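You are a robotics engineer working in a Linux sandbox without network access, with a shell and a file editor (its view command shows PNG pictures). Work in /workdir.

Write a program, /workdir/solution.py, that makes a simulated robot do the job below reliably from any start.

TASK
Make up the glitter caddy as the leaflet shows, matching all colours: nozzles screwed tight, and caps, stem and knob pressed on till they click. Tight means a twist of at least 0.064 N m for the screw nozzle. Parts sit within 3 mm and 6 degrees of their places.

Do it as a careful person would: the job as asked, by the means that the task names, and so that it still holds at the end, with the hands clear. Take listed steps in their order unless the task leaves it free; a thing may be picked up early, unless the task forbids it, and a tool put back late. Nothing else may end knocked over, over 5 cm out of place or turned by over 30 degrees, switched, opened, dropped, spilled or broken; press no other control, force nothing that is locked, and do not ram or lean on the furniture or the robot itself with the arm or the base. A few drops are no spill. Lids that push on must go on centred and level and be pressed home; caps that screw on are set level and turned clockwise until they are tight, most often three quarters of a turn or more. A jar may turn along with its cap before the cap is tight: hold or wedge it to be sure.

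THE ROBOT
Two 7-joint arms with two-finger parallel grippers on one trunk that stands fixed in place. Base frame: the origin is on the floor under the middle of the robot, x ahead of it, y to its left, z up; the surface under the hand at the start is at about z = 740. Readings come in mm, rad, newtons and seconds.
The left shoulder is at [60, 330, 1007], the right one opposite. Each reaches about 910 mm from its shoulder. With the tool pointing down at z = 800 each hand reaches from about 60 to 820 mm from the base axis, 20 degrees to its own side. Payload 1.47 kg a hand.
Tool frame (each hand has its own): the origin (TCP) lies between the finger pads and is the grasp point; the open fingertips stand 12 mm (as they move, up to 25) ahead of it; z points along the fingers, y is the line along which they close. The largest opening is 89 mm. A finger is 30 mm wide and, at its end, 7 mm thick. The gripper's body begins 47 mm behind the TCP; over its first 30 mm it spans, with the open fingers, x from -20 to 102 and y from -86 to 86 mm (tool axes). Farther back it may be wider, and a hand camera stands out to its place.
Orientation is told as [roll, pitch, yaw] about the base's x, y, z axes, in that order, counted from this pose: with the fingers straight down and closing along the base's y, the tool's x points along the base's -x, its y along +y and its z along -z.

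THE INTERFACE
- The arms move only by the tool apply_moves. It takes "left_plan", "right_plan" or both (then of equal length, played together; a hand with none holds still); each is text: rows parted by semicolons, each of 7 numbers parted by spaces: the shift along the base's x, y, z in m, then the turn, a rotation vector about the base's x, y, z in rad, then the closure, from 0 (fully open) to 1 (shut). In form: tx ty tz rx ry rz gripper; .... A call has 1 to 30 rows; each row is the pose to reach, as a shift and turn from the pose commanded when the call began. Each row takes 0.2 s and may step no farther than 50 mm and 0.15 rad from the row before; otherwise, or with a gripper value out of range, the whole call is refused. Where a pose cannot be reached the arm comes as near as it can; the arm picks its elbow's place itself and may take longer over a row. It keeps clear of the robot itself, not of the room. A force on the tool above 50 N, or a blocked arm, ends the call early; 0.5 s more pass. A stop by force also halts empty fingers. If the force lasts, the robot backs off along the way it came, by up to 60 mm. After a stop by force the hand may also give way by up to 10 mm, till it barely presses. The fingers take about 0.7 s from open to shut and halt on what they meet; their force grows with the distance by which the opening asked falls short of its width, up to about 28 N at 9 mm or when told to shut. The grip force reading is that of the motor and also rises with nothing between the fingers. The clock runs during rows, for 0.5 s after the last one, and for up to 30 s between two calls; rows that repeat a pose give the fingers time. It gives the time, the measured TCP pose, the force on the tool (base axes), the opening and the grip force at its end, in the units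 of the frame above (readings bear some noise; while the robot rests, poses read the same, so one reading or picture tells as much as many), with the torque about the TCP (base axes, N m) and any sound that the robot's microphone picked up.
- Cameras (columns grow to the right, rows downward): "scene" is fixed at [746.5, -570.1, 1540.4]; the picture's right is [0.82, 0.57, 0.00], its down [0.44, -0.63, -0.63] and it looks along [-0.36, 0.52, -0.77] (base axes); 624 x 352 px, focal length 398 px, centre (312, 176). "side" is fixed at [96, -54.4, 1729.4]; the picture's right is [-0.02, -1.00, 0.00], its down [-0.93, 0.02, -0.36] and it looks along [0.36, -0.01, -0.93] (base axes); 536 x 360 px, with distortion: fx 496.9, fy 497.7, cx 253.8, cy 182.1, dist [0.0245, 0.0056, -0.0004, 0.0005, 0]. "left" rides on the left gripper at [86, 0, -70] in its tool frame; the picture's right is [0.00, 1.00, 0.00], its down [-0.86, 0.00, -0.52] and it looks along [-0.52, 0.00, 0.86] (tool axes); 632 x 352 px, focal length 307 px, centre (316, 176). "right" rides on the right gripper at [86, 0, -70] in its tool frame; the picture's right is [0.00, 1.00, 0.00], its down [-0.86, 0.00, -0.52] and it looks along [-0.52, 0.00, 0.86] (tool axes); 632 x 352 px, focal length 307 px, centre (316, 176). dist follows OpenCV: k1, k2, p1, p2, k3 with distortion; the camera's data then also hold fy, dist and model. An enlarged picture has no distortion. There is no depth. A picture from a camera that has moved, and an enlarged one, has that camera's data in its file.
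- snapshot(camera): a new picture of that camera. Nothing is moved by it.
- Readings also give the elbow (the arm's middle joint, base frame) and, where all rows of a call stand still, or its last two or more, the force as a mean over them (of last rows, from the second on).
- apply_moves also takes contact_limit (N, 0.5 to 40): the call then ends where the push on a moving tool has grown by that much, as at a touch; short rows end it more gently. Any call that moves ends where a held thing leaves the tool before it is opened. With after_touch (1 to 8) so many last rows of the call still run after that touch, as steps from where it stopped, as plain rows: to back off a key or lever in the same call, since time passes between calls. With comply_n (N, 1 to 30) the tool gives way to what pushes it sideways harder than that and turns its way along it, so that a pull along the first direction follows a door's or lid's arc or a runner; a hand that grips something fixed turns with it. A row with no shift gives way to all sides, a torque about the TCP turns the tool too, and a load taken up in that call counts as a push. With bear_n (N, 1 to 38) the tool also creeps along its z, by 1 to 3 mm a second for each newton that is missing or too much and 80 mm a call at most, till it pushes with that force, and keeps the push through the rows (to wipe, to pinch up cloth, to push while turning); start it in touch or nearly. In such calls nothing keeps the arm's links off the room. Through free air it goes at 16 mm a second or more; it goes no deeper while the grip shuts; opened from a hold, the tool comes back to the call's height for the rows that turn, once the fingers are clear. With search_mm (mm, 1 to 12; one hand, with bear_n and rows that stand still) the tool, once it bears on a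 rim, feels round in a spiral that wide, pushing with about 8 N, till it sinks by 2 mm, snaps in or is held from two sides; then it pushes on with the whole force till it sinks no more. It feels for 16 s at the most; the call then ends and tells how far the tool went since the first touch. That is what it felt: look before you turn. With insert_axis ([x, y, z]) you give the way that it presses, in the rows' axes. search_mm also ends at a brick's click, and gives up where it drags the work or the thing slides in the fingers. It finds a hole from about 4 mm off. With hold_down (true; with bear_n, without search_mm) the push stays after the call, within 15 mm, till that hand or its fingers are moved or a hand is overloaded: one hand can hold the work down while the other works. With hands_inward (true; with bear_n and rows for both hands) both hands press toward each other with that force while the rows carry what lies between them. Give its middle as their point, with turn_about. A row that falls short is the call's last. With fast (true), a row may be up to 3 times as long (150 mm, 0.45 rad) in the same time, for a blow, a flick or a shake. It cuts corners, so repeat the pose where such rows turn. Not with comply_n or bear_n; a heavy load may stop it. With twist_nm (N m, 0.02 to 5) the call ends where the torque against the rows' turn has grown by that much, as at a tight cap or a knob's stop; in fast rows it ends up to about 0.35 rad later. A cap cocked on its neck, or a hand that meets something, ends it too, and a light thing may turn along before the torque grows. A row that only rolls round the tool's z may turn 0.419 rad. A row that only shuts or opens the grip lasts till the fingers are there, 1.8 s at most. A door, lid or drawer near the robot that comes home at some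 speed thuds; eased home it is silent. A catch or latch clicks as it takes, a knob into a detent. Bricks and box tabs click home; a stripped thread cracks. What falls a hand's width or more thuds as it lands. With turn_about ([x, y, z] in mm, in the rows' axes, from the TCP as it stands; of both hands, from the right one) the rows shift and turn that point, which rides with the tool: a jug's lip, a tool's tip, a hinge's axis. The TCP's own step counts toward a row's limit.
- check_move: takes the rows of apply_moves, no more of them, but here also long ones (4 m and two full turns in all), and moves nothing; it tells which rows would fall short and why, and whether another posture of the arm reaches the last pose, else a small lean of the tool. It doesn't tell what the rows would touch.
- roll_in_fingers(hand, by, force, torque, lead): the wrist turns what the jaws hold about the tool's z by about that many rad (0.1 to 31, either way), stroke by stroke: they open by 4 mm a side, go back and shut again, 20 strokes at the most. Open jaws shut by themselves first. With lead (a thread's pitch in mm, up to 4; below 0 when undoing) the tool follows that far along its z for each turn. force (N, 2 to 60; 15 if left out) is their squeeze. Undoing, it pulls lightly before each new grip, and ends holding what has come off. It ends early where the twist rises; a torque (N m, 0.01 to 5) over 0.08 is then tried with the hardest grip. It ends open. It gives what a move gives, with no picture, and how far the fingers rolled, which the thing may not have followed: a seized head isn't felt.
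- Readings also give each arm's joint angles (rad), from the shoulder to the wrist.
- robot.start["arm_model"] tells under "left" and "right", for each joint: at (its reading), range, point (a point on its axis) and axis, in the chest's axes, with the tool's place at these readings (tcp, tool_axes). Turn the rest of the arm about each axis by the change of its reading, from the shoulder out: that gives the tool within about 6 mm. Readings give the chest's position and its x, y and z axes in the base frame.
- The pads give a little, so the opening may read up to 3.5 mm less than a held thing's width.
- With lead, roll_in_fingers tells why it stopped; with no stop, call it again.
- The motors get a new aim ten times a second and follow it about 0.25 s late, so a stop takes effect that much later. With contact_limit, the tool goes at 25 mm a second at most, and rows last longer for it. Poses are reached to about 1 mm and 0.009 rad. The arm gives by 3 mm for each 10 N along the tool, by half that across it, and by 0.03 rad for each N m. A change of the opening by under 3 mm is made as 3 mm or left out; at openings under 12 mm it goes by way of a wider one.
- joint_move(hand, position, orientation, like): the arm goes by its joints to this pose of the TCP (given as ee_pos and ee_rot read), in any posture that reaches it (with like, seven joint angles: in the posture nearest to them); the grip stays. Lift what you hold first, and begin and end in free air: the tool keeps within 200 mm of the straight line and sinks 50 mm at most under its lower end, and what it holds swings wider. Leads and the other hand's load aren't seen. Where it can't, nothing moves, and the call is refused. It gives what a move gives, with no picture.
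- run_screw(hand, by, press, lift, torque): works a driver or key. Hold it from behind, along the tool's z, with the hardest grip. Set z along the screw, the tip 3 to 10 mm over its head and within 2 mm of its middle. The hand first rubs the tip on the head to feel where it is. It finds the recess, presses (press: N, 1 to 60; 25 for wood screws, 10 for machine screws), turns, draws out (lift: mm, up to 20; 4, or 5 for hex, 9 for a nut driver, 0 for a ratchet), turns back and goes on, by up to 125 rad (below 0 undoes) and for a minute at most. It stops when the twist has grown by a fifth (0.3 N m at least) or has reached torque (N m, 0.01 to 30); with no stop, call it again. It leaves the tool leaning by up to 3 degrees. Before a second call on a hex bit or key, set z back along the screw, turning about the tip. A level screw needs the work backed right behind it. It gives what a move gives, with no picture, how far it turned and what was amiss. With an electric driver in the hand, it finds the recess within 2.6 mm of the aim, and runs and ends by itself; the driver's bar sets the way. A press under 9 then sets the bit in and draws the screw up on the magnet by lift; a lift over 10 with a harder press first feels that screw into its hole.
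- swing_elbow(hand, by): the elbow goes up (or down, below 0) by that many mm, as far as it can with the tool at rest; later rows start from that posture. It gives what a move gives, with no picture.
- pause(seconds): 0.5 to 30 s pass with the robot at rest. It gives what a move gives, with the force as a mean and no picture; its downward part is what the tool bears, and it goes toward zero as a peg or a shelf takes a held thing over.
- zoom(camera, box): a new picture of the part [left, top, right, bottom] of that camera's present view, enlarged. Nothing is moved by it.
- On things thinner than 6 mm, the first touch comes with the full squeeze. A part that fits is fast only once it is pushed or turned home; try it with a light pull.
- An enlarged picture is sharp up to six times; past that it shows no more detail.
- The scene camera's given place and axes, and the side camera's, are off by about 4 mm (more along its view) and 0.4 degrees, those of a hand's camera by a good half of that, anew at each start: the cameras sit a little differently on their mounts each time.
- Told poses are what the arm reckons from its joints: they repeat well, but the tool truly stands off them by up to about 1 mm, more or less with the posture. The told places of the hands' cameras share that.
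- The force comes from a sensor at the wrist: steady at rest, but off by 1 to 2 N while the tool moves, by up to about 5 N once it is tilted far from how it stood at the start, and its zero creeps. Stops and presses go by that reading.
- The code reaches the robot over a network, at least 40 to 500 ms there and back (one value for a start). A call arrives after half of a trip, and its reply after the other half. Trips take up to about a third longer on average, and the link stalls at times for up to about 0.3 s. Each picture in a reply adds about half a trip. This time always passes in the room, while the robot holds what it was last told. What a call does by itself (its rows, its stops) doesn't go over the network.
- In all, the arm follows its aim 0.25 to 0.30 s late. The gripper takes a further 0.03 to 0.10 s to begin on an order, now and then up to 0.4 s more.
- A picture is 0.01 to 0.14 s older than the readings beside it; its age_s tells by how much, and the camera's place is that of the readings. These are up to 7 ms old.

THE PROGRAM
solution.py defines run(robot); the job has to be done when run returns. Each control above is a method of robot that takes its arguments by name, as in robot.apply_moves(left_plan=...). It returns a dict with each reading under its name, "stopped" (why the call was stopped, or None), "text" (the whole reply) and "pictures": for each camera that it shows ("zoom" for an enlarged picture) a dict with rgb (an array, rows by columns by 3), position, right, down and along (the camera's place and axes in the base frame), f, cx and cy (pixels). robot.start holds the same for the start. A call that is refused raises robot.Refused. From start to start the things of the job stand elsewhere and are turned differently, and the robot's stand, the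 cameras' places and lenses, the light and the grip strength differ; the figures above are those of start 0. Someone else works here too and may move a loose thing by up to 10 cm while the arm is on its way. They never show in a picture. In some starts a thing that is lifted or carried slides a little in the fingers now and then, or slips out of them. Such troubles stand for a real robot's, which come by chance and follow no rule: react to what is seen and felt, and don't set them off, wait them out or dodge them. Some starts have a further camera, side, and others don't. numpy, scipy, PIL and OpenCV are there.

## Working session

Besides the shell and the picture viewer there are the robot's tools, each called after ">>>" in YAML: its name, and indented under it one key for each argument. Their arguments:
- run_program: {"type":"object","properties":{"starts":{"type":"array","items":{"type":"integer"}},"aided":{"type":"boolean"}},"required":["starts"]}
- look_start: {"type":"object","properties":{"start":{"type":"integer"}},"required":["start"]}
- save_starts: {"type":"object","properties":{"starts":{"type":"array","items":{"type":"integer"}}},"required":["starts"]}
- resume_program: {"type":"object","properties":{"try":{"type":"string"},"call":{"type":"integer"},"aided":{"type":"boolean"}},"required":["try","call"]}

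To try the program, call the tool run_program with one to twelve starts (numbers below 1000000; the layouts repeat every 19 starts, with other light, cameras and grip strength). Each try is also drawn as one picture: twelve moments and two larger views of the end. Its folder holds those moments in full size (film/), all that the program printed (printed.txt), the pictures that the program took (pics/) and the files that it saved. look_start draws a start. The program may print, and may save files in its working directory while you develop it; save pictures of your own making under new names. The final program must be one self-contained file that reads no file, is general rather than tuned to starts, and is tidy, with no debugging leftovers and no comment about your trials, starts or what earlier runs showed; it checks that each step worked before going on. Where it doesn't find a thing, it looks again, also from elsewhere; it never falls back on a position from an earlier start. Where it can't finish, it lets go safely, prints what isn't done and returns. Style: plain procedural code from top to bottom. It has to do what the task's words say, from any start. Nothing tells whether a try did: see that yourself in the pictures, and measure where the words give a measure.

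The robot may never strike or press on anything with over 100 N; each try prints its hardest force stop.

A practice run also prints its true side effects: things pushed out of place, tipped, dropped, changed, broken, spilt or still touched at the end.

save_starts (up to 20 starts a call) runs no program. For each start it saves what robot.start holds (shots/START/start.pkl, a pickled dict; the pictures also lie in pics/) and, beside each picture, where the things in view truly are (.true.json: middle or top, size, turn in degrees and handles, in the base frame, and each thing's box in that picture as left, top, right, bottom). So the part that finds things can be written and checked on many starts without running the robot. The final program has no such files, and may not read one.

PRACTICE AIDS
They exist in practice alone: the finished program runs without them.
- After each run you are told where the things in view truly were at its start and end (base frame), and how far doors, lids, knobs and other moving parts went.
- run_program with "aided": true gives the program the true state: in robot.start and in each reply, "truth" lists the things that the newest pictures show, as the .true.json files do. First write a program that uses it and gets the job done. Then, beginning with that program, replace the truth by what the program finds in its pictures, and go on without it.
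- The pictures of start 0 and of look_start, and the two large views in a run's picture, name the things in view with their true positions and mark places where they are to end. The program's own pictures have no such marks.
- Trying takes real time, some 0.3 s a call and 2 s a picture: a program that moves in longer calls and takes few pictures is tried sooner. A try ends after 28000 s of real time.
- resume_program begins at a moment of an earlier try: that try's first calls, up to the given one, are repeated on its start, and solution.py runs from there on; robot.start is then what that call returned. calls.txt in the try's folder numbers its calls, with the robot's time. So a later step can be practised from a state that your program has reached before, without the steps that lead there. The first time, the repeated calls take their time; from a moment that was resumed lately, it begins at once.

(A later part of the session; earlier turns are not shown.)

```bash
cd /workdir; cat src/d_cam.py src/e_caddy.py
```

```text
# ---------------------------------------------------------------- cameras

def camera(picture, hand=None):
    """A picture with its camera's place, its axes as columns and its lens, as they are told."""
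    axes = Rotation.from_matrix(np.column_stack([picture[key] for key in ('right', 'down', 'along')])).as_matrix()
    return dict(rgb=picture['rgb'], hand=hand, place=np.array(picture['position'], float), axes=axes,
                f=float(picture['f']), centre=np.array([picture['cx'], picture['cy']]) - .5)


def corrected(view, mount):
    """The same with the camera shifted, turned and scaled on its mount."""
    return dict(view, place=view['place'] + view['axes'] @ mount[:3], axes=view['axes'] @ turn(mount[3:6]),
                f=view['f'] * (1 + mount[6]))


def project(view, points):
    local = (points - view['place']) @ view['axes']
    return view['centre'] + view['f'] * local[..., :2] / np.maximum(local[..., 2:], 1)


def ray(view, pixels):
    flat = (np.asarray(pixels, float) - view['centre']) / view['f']
    return flat @ view['axes'][:, :2].T + view['axes'][:, 2]


def at_height(view, pixels, z):
    rays = ray(view, pixels)
    return view['place'] + rays * (z - view['place'][2]) / np.minimum(rays[..., 2:], -1e-3)


def sample(image, pixels, outside=0):
    pixels = np.asarray(pixels, np.float32)
    flat = pixels.reshape(-1, pixels.shape[-2], 2)
    values = cv2.remap(image, flat, None, cv2.INTER_LINEAR, borderValue=[outside] * 3)
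    return values.reshape(pixels.shape[:-1] + image.shape[2:])


def log_rgb(view, blur):
    return np.log(cv2.GaussianBlur(view['rgb'].astype(np.float32), (0, 0), blur) + 4)


def find_mat(views):
    """The middle of the mat: its border parts a redder inside from the yellower wood."""
    xs, ys = np.arange(50, 950, 2.), np.arange(-650, 750, 2.)
    plane = np.stack([*np.meshgrid(xs, ys, indexing='ij'), np.full((len(xs), len(ys)), MAT_Z - 1)], -1)
    score = np.zeros(plane.shape[:2])
    for view in views:
        redness = sample(log_rgb(view, .8) @ np.float32([1, -2, 1]), project(view, plane), np.nan)
        for axis in (0, 1):
            step = np.nan_to_num(np.roll(redness, 2, axis) - np.roll(redness, -2, axis))
            step = np.clip(step, -.12, .12) * (np.abs(step) < .4)
            length, half = int(MAT_HALF[1 - axis]), int(MAT_HALF[axis] / 2)
            step = cv2.blur(step, (1, length) if axis else (length, 1), borderType=cv2.BORDER_CONSTANT) * length
            score += np.roll(step, -half, axis) - np.roll(step, half, axis)
    score[:100], score[-100:], score[:, :180], score[:, -180:] = 0, 0, 0, 0
    best = np.unravel_index(score.argmax(), score.shape)
    return np.r_[plane[best][:2], MAT_Z], score[best]


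def board_axes(yaw):
    """Along the leaflet's foot, up its face, and out of its face."""
    slope = heading(yaw) * np.sin(np.radians(BOARD_LEAN)) + UP * np.cos(np.radians(BOARD_LEAN))
    return np.column_stack([heading(yaw - 90), slope, np.cross(heading(yaw - 90), slope)])


def find_board(views):
    """The leaflet behind the mat: its border parts white paper from the wood."""
    border = [(x, 0, 0, 1) for x in np.linspace(-195, 195, 40)]
    border += [(side * BOARD_HALF, y, -side, 0) for side in (-1, 1) for y in np.linspace(10, 200, 20)]
    border = np.array(border)
    feet = np.stack(np.meshgrid(np.arange(180, 250, 2.), np.arange(-120, 121, 4.), TABLE_Z + 2 - MAT_Z), -1)
    feet = W['mat'] + feet.reshape(-1, 1, 3)
    whiteness = [log_rgb(view, .7) @ np.float32([-1, 0, 1]) for view in views]
    found = []
    for yaw in np.arange(-10, 10.1, 1):
        axes, score = board_axes(yaw), 0
        for view, white in zip(views, whiteness):
            inner, outer = (sample(white, project(view, feet + (border[:, :2] + k * border[:, 2:]) @ axes.T[:2]), np.nan)
                            for k in (3, -3))
            score += np.clip(np.nan_to_num(inner - outer), -.3, .3).sum(1)
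        found.append((score.max(), feet[score.argmax(), 0], axes))
    return max(found, key=lambda item: item[0])[1:]


def picture_of(hand, point, zoom):
    """An enlarged picture round a point, by a hand's camera."""
    p, R = pose(hand)
    local = R.T @ (point - p) - LENS
    half = np.array([316., 176.])
    middle = half + 307 * np.array([local[1], local @ np.cross(SIGHT, [0, 1, 0])]) / max(local @ SIGHT, 1)
    middle = np.clip(middle, half / zoom, 2 * half - half / zoom)
    box = np.r_[middle - half / zoom, middle + half / zoom].tolist()
    view = camera(call('zoom', camera=hand, box=box)['pictures']['zoom'], hand)
    part = W['held'][hand]
    view.update(tool=(p, R), opening=float(reading(hand, 'width')),
                load=pieces_of(part['kind'], p + R @ part['base'], R @ part['axis'], 4) if part else [])
    return corrected(view, W['mount'][hand])


def viewpoints(point, distance, azimuths, tilts, dislike):
    """Poses from which a point can be seen, each with its cost; the earlier tilts are preferred."""
    balls, found = obstacles(), []
    for rank, tilt in enumerate(tilts):
        for az in azimuths:
            p, R = aim(point, az, distance, tilt)
            if clearance(p, R, 89, balls) > 12:
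                found.append((.3 * rank + (dislike(R @ SIGHT) if dislike else 0), p, R))
    return found

# ---------------------------------------------------------------- colours and outlines

def pixel_grid(view):
    return np.stack(np.meshgrid(*map(np.arange, view['rgb'].shape[1::-1])), -1)


def on_mat(points, margin=0.):
    return (np.abs(points[..., :2] - W['mat'][:2]) < MAT_HALF + margin).all(-1)


def hues(view):
    """For each pixel, log(red / green) and log(blue / green), counted from those of the mat."""
    logs = log_rgb(view, 1.)
    ratios = logs[..., ::2] - logs[..., 1:2]
    if view['hand'] not in W['tint']:
        W['tint'][view['hand']] = np.median(ratios[on_mat(at_height(view, pixel_grid(view), MAT_Z))], axis=0)
    return ratios - W['tint'][view['hand']]


def likeness(view):
    """For each colour, a picture that runs from -1 (surely not it) to 1; 'any' stands for all of them."""
    if 'likeness' in view:
        return view['likeness']
    a, b = cv2.split(hues(view))
    a = np.where(view['rgb'][..., 0] > 244, np.maximum(a, -.1 - .45 * b), a)
    pale = .83 * b - .55 * a
    around = cv2.medianBlur(np.clip(pale[::4, ::4] * 400 + 100, 0, 255).astype(np.uint8), 41)
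    around = (cv2.resize(around, pale.shape[::-1]).astype(np.float32) - 100) / 400
    pale -= np.clip(around + .09, .15, .23)
    some = np.max([.95 * a + .3 * b - .15, .3 * a + .95 * b - .14, -.93 * a - .37 * b - .18,
                   np.minimum(-b - 1.3 * a - .26, -b - .14), -b - .5, pale], axis=0)
    hue, depth = np.degrees(np.arctan2(b - .19, a + .23)), np.hypot(b - .19, a + .23)
    light = view['rgb'].max(2) / np.median(view['rgb'].max(2))
    maps = {'any': some / .05, 'white': np.min([pale / .04, (.2 - depth) / .04, (light - .55) / .25], axis=0)}
    for colour, (middle, spread, least, most) in HUES.items():
        maps[colour] = np.min([some / .05, (spread - np.abs(wrap(hue - middle))) / 5,
                               (depth - least) / .06, (most - depth) / .06], axis=0)
    maps['wood'] = np.minimum((-a - b - .07) / .03, -some / .05)
    view['likeness'] = {name: np.clip(values, -1, 1).astype(np.float32) for name, values in maps.items()}
    return view['likeness']


def circle(centre, radius, axis=UP, count=32):
    angles = np.arange(count)[:, None] * 2 * np.pi / count
    first, second = across(axis)
    return centre + radius * (np.cos(angles) * first + np.sin(angles) * second)


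def pieces_of(kind, base, axis, grown=0.):
    """Sets of points whose convex hulls make up a part."""
    shape = SHAPES[kind]
    rings = base + shape[:, :1, None] * axis + (shape[:, 1:, None] + grown) * circle(STILL, 1, axis)
    rings[0] -= grown * axis
    rings[-1] += grown * axis
    steps = np.flatnonzero(np.diff(shape[:, 0]) == 0) + 1
    return [piece.reshape(-1, 3) for piece in np.split(rings, steps)]


def paint(view, pieces, window=None):
    """The share of each pixel that some convex bodies cover."""
    left, top, right, bottom = window or (0, 0, *view['rgb'].shape[1::-1])
    canvas = np.zeros((3 * (bottom - top), 3 * (right - left)), np.uint8)
    for points in pieces:
        pixels = 3 * np.clip(project(view, points) - (left, top), -2000, 2000) + 1
        cv2.fillConvexPoly(canvas, cv2.convexHull((pixels * 8).round().astype(np.int32)), 255, cv2.LINE_8, 3)
    return cv2.resize(canvas, (right - left, bottom - top), interpolation=cv2.INTER_AREA) / np.float32(255)


def finger_pieces(view):
    p, R = view['tool']
    corners = hand_corners(p, R, view['opening']).reshape(2, -1, 8, 3)[:, :3].reshape(-1, 8, 3)
    return [box + 2 * unit(box - box.mean(0)) for box in corners]


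def covered(view, things):
    """The pixels behind the fingers or some things."""
    pieces = finger_pieces(view) + view['load']
    for thing in things:
        pieces += pieces_of(thing['kind'], thing['base'], thing['axis'], 1.5)
    return paint(view, pieces) > 0


# ---------------------------------------------------------------- the caddy

def cup(colour, caddy=None):
    """The middle of a cup's floor; the caddy is given by x, y and the bearing of its red cup."""
    x, y, yaw = W['caddy'] if caddy is None else caddy
    return np.array([x, y, FLOOR_Z]) + RING_R * heading(yaw + 60 * CUPS.index(colour))


def seat(kind, colour, caddy=None):
    """Where the base of a part belongs."""
    caddy = W['caddy'] if caddy is None else caddy
    return np.r_[cup(colour, caddy)[:2] if colour in CUPS else caddy[:2], SEAT_Z[kind]]


def put_caddy(caddy):
    W['caddy'] = np.array(caddy, float)
    for thing in W['fitted'].values():
        thing['base'] = np.r_[seat(thing['kind'], thing['colour'])[:2], thing['base'][2]]


def rough_caddy(view):
    """The caddy's pose that best explains the coloured rings in a picture, and how well (up to 1)."""
    plane = at_height(view, (316, 176), RIM_Z) + square(220, 2)
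    radii = np.hypot(*np.mgrid[-18:19:2, -18:19:2])
    ring = ((radii > BORE_R) & (radii < CUP_R)).astype(np.float32)
    fills = {colour: cv2.filter2D(sample(np.maximum(likeness(view)[colour], 0), project(view, plane)), -1, ring / ring.sum())
             for colour in CUPS if colour != 'white'}
    found = []
    for yaw in range(0, 360, 3):
        score = sum(np.roll(fill, -(cup(colour, (0, 0, yaw))[:2] / 2).round().astype(int), (0, 1))
                    for colour, fill in fills.items()) / len(fills)
        found.append((score.max(), (*plane[np.unravel_index(score.argmax(), score.shape)][:2], yaw)))
    return max(found)[::-1]


def caddy_rings(caddy):
    """Points on the edges of the cups' rims and of the hub, and the way that the edges run."""
    rings = [(cup(colour, caddy) + UP * (RIM_Z - FLOOR_Z), radius) for colour in CUPS for radius in (CUP_R, BORE_R)]
    rings += [(np.r_[caddy[:2], HUB_Z], radius) for radius in (HUB_R, HOLE_R)]
    return np.vstack([circle(*ring) for ring in rings]), np.tile(np.cross(UP, circle(STILL, 1)), (len(rings), 1))


def edges_near(view, points, tangents, reach, hidden):
    """The edges next to some points in a picture: where they are, their normals and their weights."""
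    pixels = project(view, points)
    along = unit(project(view, points + .1 * tangents) - pixels)
    normals, steps = along[:, ::-1] * [1, -1], np.arange(-reach, reach + .1, .5)
    lines = pixels[:, None] + normals[:, None] * steps[:, None]
    image = np.sqrt(view['rgb'] / np.float32(255))
    profiles = sum(sample(image, lines + k * along[:, None]) for k in (-1, 0, 1)) / 3
    slopes = np.linalg.norm(gaussian_filter1d(profiles, 1.5, axis=1, order=1, mode='nearest'), axis=2)
    peak = np.argmax((slopes * np.exp(-.5 * (steps / reach) ** 2))[:, 1:-1], axis=1) + 1
    before, top, after = (slopes[np.arange(len(peak)), peak + k] for k in (-1, 0, 1))
    offsets = steps[peak] + np.clip((before - after) / np.minimum(before - 2 * top + after, -1e-9), -2, 2) / 4
    free = sample(hidden.astype(np.float32), lines + along[:, None], 1).max(1) == 0
    return pixels + normals * offsets[:, None], normals, np.minimum(top / .012, 1) * free


def misfit(view, points, edges):
    found, normals, weights = edges
    return ((project(view, points) - found) * normals).sum(1) * weights


def sharpness(view, points, tangents, shifts, hidden):
    """For some shifts of the points, how well they lie on edges."""
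    pixels = project(view, points + shifts[:, None])
    normals = unit(project(view, points + .1 * tangents) - project(view, points))[:, ::-1] * [1, -1]
    image = cv2.GaussianBlur(np.sqrt(view['rgb'] / np.float32(255)), (0, 0), 1)
    slopes = np.linalg.norm(sample(image, pixels + normals) - sample(image, pixels - normals), axis=2)
    return (np.minimum(slopes, .15) * (sample(hidden.astype(np.float32), pixels, 1) == 0)).mean(1)


def square(reach, step):
    steps = np.arange(-reach, reach + .01, step)
    return np.stack(np.meshgrid(steps, steps, 0., indexing='ij'), -1)[:, :, 0]


def fit_caddy(view):
    """The caddy's pose in a picture, and the edges that it rests on."""
    caddy, score = rough_caddy(view)
    if score < .4:
        raise Trouble('the caddy is not in the picture')
    sight = view['place'] - np.r_[caddy[:2], RIM_Z]
    scale = view['f'] / norm(sight)
    hidden = covered(view, [dict(thing, base=seat(*key, caddy)) for key, thing in W['fitted'].items()])
    shifts = np.vstack([square(6, 1).reshape(-1, 3) + nearer * sight for nearer in np.arange(-.04, .05, .02)])
    yaws = caddy[2] + np.arange(-5, 6)
    scores = np.array([sharpness(view, *(a[::3] for a in caddy_rings((*caddy[:2], yaw))), shifts, hidden) for yaw in yaws])
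    turned, shifted = np.unravel_index(scores.argmax(), scores.shape)
    caddy, lift = np.r_[caddy[:2] + shifts[shifted, :2], yaws[turned]], shifts[shifted, 2]
    for reach in (1.8, 1.5, 1.3, 1.3):
        points, tangents = caddy_rings(caddy)
        edges = edges_near(view, points + lift * UP, tangents, reach * scale, hidden)
        fit = least_squares(lambda x: misfit(view, caddy_rings(x[:3])[0] + x[3] * UP, edges),
                            np.r_[caddy, lift], loss='cauchy', f_scale=.2 * reach * scale)
        caddy, lift = fit.x[:3], fit.x[3]
    strong = edges[2] > .3
    if strong.sum() < 80 or (np.abs(fit.fun[strong]) < .3 * scale).mean() < .55:
        raise Trouble('the caddy cannot be made out')
    return caddy, edges


def solve_mount(fits):
    """How a camera sits on its hand, from (picture, caddy, edges); also how far the pictures then disagree."""
    def residuals(x):
        points, slack = caddy_rings(x[7:10])[0], x[10:].reshape(-1, 3)
        seen = [misfit(corrected(view, x[:7]), points + off, edges) for (view, _, edges), off in zip(fits, slack)]
        return np.concatenate(seen + [x[:3] / 2, x[3:6] / .004, x[6:7] / .01, slack.ravel() / .4])

    x = least_squares(residuals, np.r_[np.zeros(7), fits[0][1], np.zeros(3 * len(fits))], x_scale='jac').x
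    return x[:7], x[7:10], x[10:].reshape(-1, 3)
```

```bash
cd /workdir; cat src/f_find.py src/g_fit.py src/h_look.py
```

```text
# ---------------------------------------------------------------- making out the parts

def length_of(kind):
    return SHAPES[kind][-1, 0]


def middle_of(thing):
    return thing['base'] + length_of(thing['kind']) / 2 * thing['axis']


def standing(thing):
    return thing['axis'][2] > .9


def ground(points):
    """The height of the mat, the table or the leaflet's face under some points."""
    foot, axes = W['board']
    face = foot[2] - (points - foot)[..., :2] @ axes[:2, 2] / axes[2, 2]
    face = np.where(np.abs((points - foot) @ axes[:, 0]) < BOARD_HALF, face - 4, 0)
    return np.where(on_mat(points), MAT_Z, np.clip(face, TABLE_Z, TABLE_Z + 35))


def direction(az, elevation):
    return heading(az) * np.cos(np.radians(elevation)) + UP * np.sin(np.radians(elevation))


def underside(kind, axis):
    """The line along a part's lowest side, counted from its middle."""
    shape = SHAPES[kind]
    outline = np.linspace(shape[:-1], shape[1:], 9).reshape(-1, 2)
    return (outline[:, :1] - shape[-1, 0] / 2) * axis + outline[:, 1:] * unit(axis * axis[2] - UP)


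def resting(thing, middle, axis):
    """The same part, resting on the ground with this axis and with its middle above a point."""
    belly = underside(thing['kind'], axis)
    z = (ground(np.r_[middle[:2], 0] + belly) - belly[:, 2]).max()
    return dict(thing, base=np.r_[middle[:2], z] - length_of(thing['kind']) / 2 * axis, axis=axis)


def under_pixel(view, thing, pixel, axis):
    """The same part, resting with its middle on a pixel's ray."""
    for _ in range(2):
        thing = resting(thing, at_height(view, pixel, middle_of(thing)[2]), axis)
    return thing


def postures(kind):
    """The axes with which a part may rest: standing, lying, tipped over onto its tip, or leaning."""
    return [UP] + [direction(az, elevation) for elevation in ELEVATIONS[kind] for az in range(0, 360, 15) if kind != 'knob']


def shrunk(view, factor):
    """A picture at a smaller scale."""
    rgb = cv2.resize(view['rgb'], None, fx=factor, fy=factor, interpolation=cv2.INTER_AREA)
    kept = {key: value for key, value in view.items() if key not in ('likeness', 'free')}
    return dict(kept, rgb=rgb, f=view['f'] * factor, centre=(view['centre'] + .5) * factor - .5)


def on_leaflet(view):
    """The pixels that show the leaflet's face or its stand."""
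    foot, axes = W['board']
    rays, eye = ray(view, pixel_grid(view)) @ axes, (view['place'] - foot) @ axes
    face = eye + rays * eye[2] / np.maximum(-rays[..., 2:], 1e-3)
    below = (at_height(view, pixel_grid(view), TABLE_Z) - foot) @ axes
    return np.any([(np.abs(at[..., 0]) < BOARD_HALF + 22) & (at[..., 1] > -3) & (at[..., 1] < BOARD_LENGTH)
                   for at in (face, below)], axis=0)


def caddy_pieces():
    """Convex bodies that hold the caddy and all that is in it."""
    rounds = [(W['caddy'][:2], DISC_R, FLOOR_Z)] + [(cup(colour)[:2], CUP_R, RIM_Z) for colour in CUPS]
    pieces = [np.vstack([circle(np.r_[xy, z], radius + 2) for z in (MAT_Z, top + 1)]) for xy, radius, top in rounds]
    for thing in W['fitted'].values():
        pieces += pieces_of(thing['kind'], thing['base'], thing['axis'], 3)
    return pieces


def free_pixels(view):
    """1 where a loose part may show in a picture, else 0."""
    if 'free' not in view:
        on_table = at_height(view, pixel_grid(view), TABLE_Z)[..., 0] > W['mat'][0] - MAT_HALF[0] - FRONT_GAP
        hidden = paint(view, caddy_pieces() + finger_pieces(view) + view['load']) > 0
        view['free'] = np.float32(on_table & ~hidden & ~on_leaflet(view))
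    return view['free']


def closed(view, image, width):
    """A map with its gaps of up to some mm filled in."""
    size = 2 * int(width / 2 * view['f'] / (view['place'][2] - MAT_Z)) + 1
    return cv2.morphologyEx(image, cv2.MORPH_CLOSE, cv2.getStructuringElement(cv2.MORPH_ELLIPSE, (size, size)))


def evidence(view, thing):
    """How much each pixel speaks for a part, up to 1: one layer for each of its zones."""
    maps, colour = likeness(view), thing['colour']
    key = colour, thing['kind'] == 'bottle'
    if key not in maps:
        own = np.maximum(maps[colour], .45 * maps['any'] - .15)
        if colour in ('red', 'pink'):
            own = np.max([own, .7 * maps['red'], .7 * maps['pink']], axis=0)
        if colour == 'white':
            own = np.maximum(own, -.35) - np.max([np.maximum(maps[other], 0) for other in HUES], axis=0)
        layers = [own]
        if thing['kind'] == 'bottle':            # glitter is speckled with white, and a label looks like wood
            own = closed(view, own, 1 if colour == 'white' else 5)
            body = own if colour == 'white' else np.maximum(own, .65 * maps['white'] + .15)
            layers = [np.maximum(own, body - .3), np.maximum(body, 0), np.minimum(body, 0), 1.3 * closed(view, maps['white'], 10)]
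        maps[key] = np.dstack(layers)
    return maps[key] * free_pixels(view)[..., None]


def zones(view, thing, window):
    """Where a part shows in a window: a bottle as shoulder, body and neck, any other as a whole."""
    pieces = pieces_of(thing['kind'], thing['base'], thing['axis'])
    whole = paint(view, pieces, window)
    if thing['kind'] != 'bottle':
        return whole[..., None]
    upper, neck = paint(view, [pieces[0][64:], pieces[1]], window), paint(view, pieces[1:], window)
    return np.dstack([upper - neck, whole - upper, (whole - upper) * (.25 if standing(thing) else 1), neck])


def window_of(view, point, reach):
    """The pixels within some mm of a point."""
    half = reach * view['f'] / max((point - view['place']) @ view['axes'][:, 2], 50)
    middle = np.clip(project(view, point), -3000, 3000)
    return tuple(np.r_[middle - half, middle + half].astype(int))


def cut(image, window):
    """A window of a picture, with zeros beyond its edges."""
    left, top, right, bottom = window
    part = cv2.warpAffine(image, np.float32([[1, 0, -left], [0, 1, -top]]), (right - left, bottom - top))
    return part.reshape(part.shape[:2] + image.shape[2:])


def silhouette(view, thing, window, grown=0.):
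    return paint(view, pieces_of(thing['kind'], thing['base'], thing['axis'], grown), window)


def support(views, thing):
    """The area (mm2) that speaks for a part in some pictures, and its share of the area in sight."""
    total = np.zeros(3)
    for view in views:
        window = window_of(view, middle_of(thing), length_of(thing['kind']) / 2 + 22)
        free = cut(free_pixels(view), window)
        if free.any():
            body, seen = zones(view, thing, window), cut(evidence(view, thing), window)
            around = silhouette(view, thing, window, 6) - silhouette(view, thing, window, 3)
            area = ((middle_of(thing) - view['place']) @ view['axes'][:, 2] / view['f']) ** 2
            whole = silhouette(view, thing, window)
            total += [((body * seen).sum() - (around * np.maximum(seen[..., 0], 0)).sum()) * area,
                      (whole * free).sum() * area, (whole * free).sum() / max(whole.sum(), 1)]
    return total[0] / max(total[2], 1), total[0] / max(total[1], 50)


def guesses(view, thing):
    """Poses of a part that fit the patches of its colour in a picture: standing and not, for each patch."""
    seen = evidence(view, thing)
    patches = cv2.morphologyEx(np.uint8(seen[..., 0] > .65), cv2.MORPH_CLOSE, np.ones((5, 5)))
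    _, _, stats, centres = cv2.connectedComponentsWithStats(patches)
    found = []
    for pixel, area in zip(centres[1:], stats[1:, 4]):
        spot = at_height(view, pixel, MAT_Z + 10)
        if area * (norm(spot - view['place']) / view['f']) ** 2 < 60 or not on_mat(spot, 190):
            continue
        reach, tries = length_of(thing['kind']) / 2 + 15, []
        small, large = window_of(view, spot, reach), window_of(view, spot, reach + 24)
        around = cut(seen, large)
        for axis in postures(thing['kind']):
            guess = under_pixel(view, dict(thing, base=spot, axis=axis), pixel, axis)
            _, score, _, at = cv2.minMaxLoc(cv2.matchTemplate(around, zones(view, guess, small), cv2.TM_CCORR))
            tries.append((score, guess, pixel + at + large[:2] - small[:2]))
        for _, guess, at in tries[:1] + sorted(tries[1:], key=lambda item: item[0])[-1:]:
            found.append(under_pixel(view, guess, at, guess['axis']))
    return found


def make_out(views, wanted):
    """The parts in some pictures. The best supported guess goes first and takes its pixels from the rest."""
    queue = [(np.inf, guess) for thing in wanted for view in views for guess in guesses(view, thing)]
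    found = []
    while queue:
        queue.sort(key=lambda item: item[0])
        guess = queue.pop()[1]
        area, share = support(views, guess)
        if area < 70 or share < .25:
            continue
        area /= 1 + sum(name_of(t) == name_of(guess) and norm(middle_of(t) - middle_of(guess)) < 20 for t in W['doubts'])
        if queue and area * share < queue[-1][0]:
            queue.append((area * share, guess))
            continue
        found.append(dict(guess, share=share))
        queue = [item for item in queue if name_of(item[1]) != name_of(guess) and not clash(item[1], guess)]
        for view in views:
            view['free'] = free_pixels(view) * (silhouette(view, guess, None, 2) == 0)
    return found


def name_of(thing):
    return f"{thing['colour']} {thing['kind']}"


def clash(one, other):
    return gap(*(balls_of(t['kind'], t['base'], t['axis']) for t in (one, other))) < -7


def find_block(views):
    """The middle of the top of the wooden block on the mat, or None."""
    plane = np.r_[W['mat'][:2], BLOCK_Z] + square(MAT_HALF[1], 2)
    total, count = np.zeros((2, *plane.shape[:2]))
    for view in views:
        pixels = project(view, plane)
        total += sample(likeness(view)['wood'] * free_pixels(view), pixels)
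        count += sample(free_pixels(view), pixels)
    wood = np.where(on_mat(plane, -8), total / np.maximum(count, 1), -.3)
    score = cv2.blur(wood, (25, 25)) - cv2.blur(wood, (35, 35))
    best = np.unravel_index(score.argmax(), score.shape)
    return plane[best] if score[best] > .35 else None
# ---------------------------------------------------------------- fitting a part's pose

def at_scale(view, point, pixels_per_mm):
    return shrunk(view, min(pixels_per_mm * norm(point - view['place']) / view['f'], 1))


def agreement(views, thing):
    """The area (mm2) that speaks for a part, summed over some pictures."""
    total = 0.
    for view in views:
        window = window_of(view, middle_of(thing), length_of(thing['kind']) / 2 + 12)
        area = (norm(middle_of(thing) - view['place']) / view['f']) ** 2
        total += (zones(view, thing, window) * cut(evidence(view, thing), window)).sum() * area
    return total


def climb(score, start, steps, halvings=3):
    """The best values near a start, found one at a time in ever smaller steps, and their score."""
    best, top = np.array(start, float), score(start)
    for scale in .5 ** np.arange(halvings + 1):
        for _ in range(12):
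            tried = [(score(best + step), best + step) for step in scale * np.vstack([steps, -steps])]
            value, values = max(tried, key=lambda item: item[0])
            if value <= top:
                break
            top, best = value, values
    return best, top


def by_colour(views, thing):
    """The resting pose near a guess that best covers the part's colour."""
    def posed(x):
        return resting(thing, x, UP if standing(thing) else direction(x[2], x[3]))

    def score(x):
        return agreement(views, posed(x))

    swivel = 170 / length_of(thing['kind'])
    steps = np.diag([1.6, 1.6, swivel, swivel])[:2 if standing(thing) else 4]
    fits = [climb(score, [*middle_of(thing)[:2], bearing(thing['axis']), elevation], steps)
            for elevation in ELEVATIONS[thing['kind']][:1 if standing(thing) else 2]]
    return posed(max(fits, key=lambda fit: fit[1])[0])


def by_rings(views, thing):
    """A standing part, shifted so that the rings round its top lie on edges in some pictures."""
    rings = [circle(thing['base'] + height * UP, radius) for height, radius in TOP_RINGS[thing['kind']]]
    points, tangents = np.vstack(rings), np.tile(np.cross(UP, circle(STILL, 1)), (len(rings), 1))
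    hidden = [covered(view, []) for view in views]
    shifts = square(4, .4).reshape(-1, 3)
    shift = shifts[np.argmax(sum(sharpness(view, points, tangents, shifts, mask) for view, mask in zip(views, hidden)))]
    for _ in range(2):
        edges = [edges_near(view, points + shift, tangents, .9 * view['f'] / norm(points[0] - view['place']), mask)
                 for view, mask in zip(views, hidden)]
        shift[:2] = least_squares(lambda x: np.concatenate([misfit(view, points + [*x, 0], found) for view, found in zip(views, edges)]),
                                  shift[:2], loss='cauchy').x
    return dict(thing, base=thing['base'] + shift)


def refit(views, thing):
    """A part's pose in some close pictures, or None if it is not about where it was."""
    centre = middle_of(thing)
    coarse, fine = ([at_scale(view, centre, scale) for view in views] for scale in (1.5, 3))
    near = [guess for view in coarse for guess in guesses(view, thing) if norm(middle_of(guess) - centre) < 25]
    best = {}
    for guess in sorted([thing] + near, key=lambda guess: agreement(coarse, guess)):
        best[standing(guess)] = guess
    found = max((by_colour(fine, guess) for guess in best.values()), key=lambda guess: agreement(fine, guess))
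    if support(fine[-1:], found)[1] < .1 or support(fine, found)[1] < .18:
        return None
    return by_rings(views, found) if standing(found) and found['kind'] in TOP_RINGS else found
# ---------------------------------------------------------------- looking

ALL_ROUND = np.arange(0, 360, 30)


def look(point, distance, zoom, hands=HANDS, azimuths=ALL_ROUND, tilts=(31, 15, 0, -15), dislike=None):
    """A picture of a point, from the best place that a hand can get to."""
    options = viewpoints(point, distance, azimuths, tilts, dislike)
    for _ in range(3):
        best = cheapest(options, hands)
        if not best:
            break
        _, hand, p, R = best
        try:
            travel(hand, p, R, settle=2)
            return picture_of(hand, point, zoom)
        except Trouble as trouble:
            print(f'could not get to a viewpoint: {trouble}')
            options = [option for option in options if option[1] is not p]
    raise Trouble('there is no place to look from')


def overview(shift=0., azimuths=(0, 180)):
    """Pictures that cover the mat and the table round it."""
    views = []
    for row, y in enumerate((270, 0, -270)):
        for x in (-165, 0, 165)[::(-1) ** row]:
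            for distance, choices in ((430, azimuths), (360, ALL_ROUND)):
                try:
                    point = W['mat'] + [x + shift * np.sign(x), y + shift * np.sign(y), 0]
                    views.append(look(point, distance, distance / 215, HANDS, choices, (31, 20, 10, 0, -10)))
                    break
                except Trouble:
                    continue
    return views


def find_caddy(hand):
    """Find the caddy afresh, from high above."""
    for y in (0, 120, -120):
        caddy, score = rough_caddy(look(W['mat'] + [30, y, 0], 430, 1.6, [hand]))
        if score > .4:
            return put_caddy(caddy)
    raise Trouble('the caddy is not to be found')


def calibrate(hand):
    """Find how a camera sits on its hand, from pictures of the caddy from all sides."""
    for _ in range(3):
        find_caddy(hand)
        centre, views = np.r_[W['caddy'][:2], RIM_Z], []
        for az, distance in ((-120, 240), (-60, 380), (0, 240), (60, 380), (120, 240)):
            try:
                view = look(centre, distance, distance / 150, [hand], outward(hand, centre) + az + np.array([0, -15, 15]))
                views.append((view, *fit_caddy(view)))
            except Trouble:
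                continue
        if len(views) >= 4:
            mount, caddy, slack = solve_mount(views)
            if np.abs(slack).max() < 1.3:
                W['mount'][hand] = mount
                return put_caddy(caddy)
    raise Trouble(f'the {hand} camera cannot be calibrated')


def get_bearings():
    """Find the mat, the leaflet and the caddy, free the arms and calibrate their cameras."""
    pictures = W['robot'].start['pictures']
    views = [camera(pictures[name]) for name in ('left', 'right', 'scene')]
    W['mat'] = find_mat(views)[0]
    W['wall'], W['board'] = W['mat'][1] - WALL_GAP, find_board(views)
    here = pose('right')[0]
    by_joints('right', here, frame(0), posture('right', here, frame(0)))
    for hand in HANDS[::-1]:
        calibrate(hand)


def check_caddy(hand):
    """Measure where the caddy stands now, as one hand sees it."""
    for attempt in range(4):
        centre = np.r_[W['caddy'][:2], RIM_Z]
        azimuths = outward(hand, centre) + (80, -80)[attempt % 2] + np.array([-30, 0, 30]) if attempt else ALL_ROUND
        try:
            return put_caddy(fit_caddy(look(centre, 240, 1.6, [hand], azimuths))[0])
        except Trouble:
            find_caddy(hand)
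    raise Trouble('the caddy cannot be made out')


def survey():
    """Find all loose parts afresh, each time from other places."""
    count = W['surveys']
    W['surveys'] += 1
    if count:
        check_caddy(HANDS[W['parked']['left']])
    views = overview((0, 40, -30, 110)[count % 4], ((0, 180), (90, -90), (45, -135))[count % 3])
    if not count:
        W['mat'], W['board'] = find_mat(views)[0], find_board(views)
    W['block'], W['things'] = find_block(views), []
    for kinds in (('bottle', 'knob'), ('nozzle',), ('cap',)):
        W['things'] += make_out(views, [dict(kind=kind, colour=colour) for kind, colour in PARTS
                                        if kind in kinds and (kind, colour) not in W['fitted']])
    if W['block'] is not None and ('stem', 'wood') not in W['fitted']:
        W['things'].append(dict(kind='stem', colour='wood', base=W['block'] - 11 * UP, axis=UP))


def forget(thing):
    W['things'] = [other for other in W['things'] if name_of(other) != name_of(thing)]


def remember(thing):
    forget(thing)
    W['things'].append(thing)


def close_up(view, thing):
    """A picture in which the other parts are left out of account."""
    others = [other for other in W['things'] if other is not thing and norm(other['base'] - thing['base']) < 150]
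    return dict(view, load=[piece for t in others for piece in pieces_of(t['kind'], t['base'], t['axis'], 1)])


def inspect(thing):
    """A part's pose from two close pictures, one from its side and one from above; None if it is not there."""
    upright_stem = thing['kind'] == 'stem' and standing(thing)
    point, balls = middle_of(thing) + 35 * UP * upright_stem, obstacles([thing])

    def hidden(sight):
        return 2 * (gap(np.c_[point - np.arange(20, 200, 15)[:, None] * sight, np.full(12, 10)], balls) < 0)

    side = look(point, 200, ZOOM[thing['kind']], tilts=(0, -15, 15),
                dislike=lambda sight: hidden(sight) + abs(sight[:2] @ thing['axis'][:2]))
    above = look(point, 200, ZOOM[thing['kind']],
                 dislike=lambda sight: hidden(sight) if angle_between(sight, side['axes'][:, 2]) > 22 else np.inf)
    views = [close_up(view, thing) for view in (side, above)]
    if not upright_stem:
        return refit(views, thing)
    block = find_block(views[1:])
    return by_rings(views, thing) if block is not None and norm(block - W['block']) < 6 else None


def locate(kind, colour):
    """A loose part's pose as it is now. If it is not where it was, the whole table is searched."""
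    for attempt in range(5):
        if attempt:
            survey()
        for thing in [t for t in W['things'] if (t['kind'], t['colour']) == (kind, colour)]:
            found = inspect(thing)
            if found:
                remember(found)
                return found
            W['doubts'].append(thing)
    raise Lost(f'the {colour} {kind} is not to be found')
```

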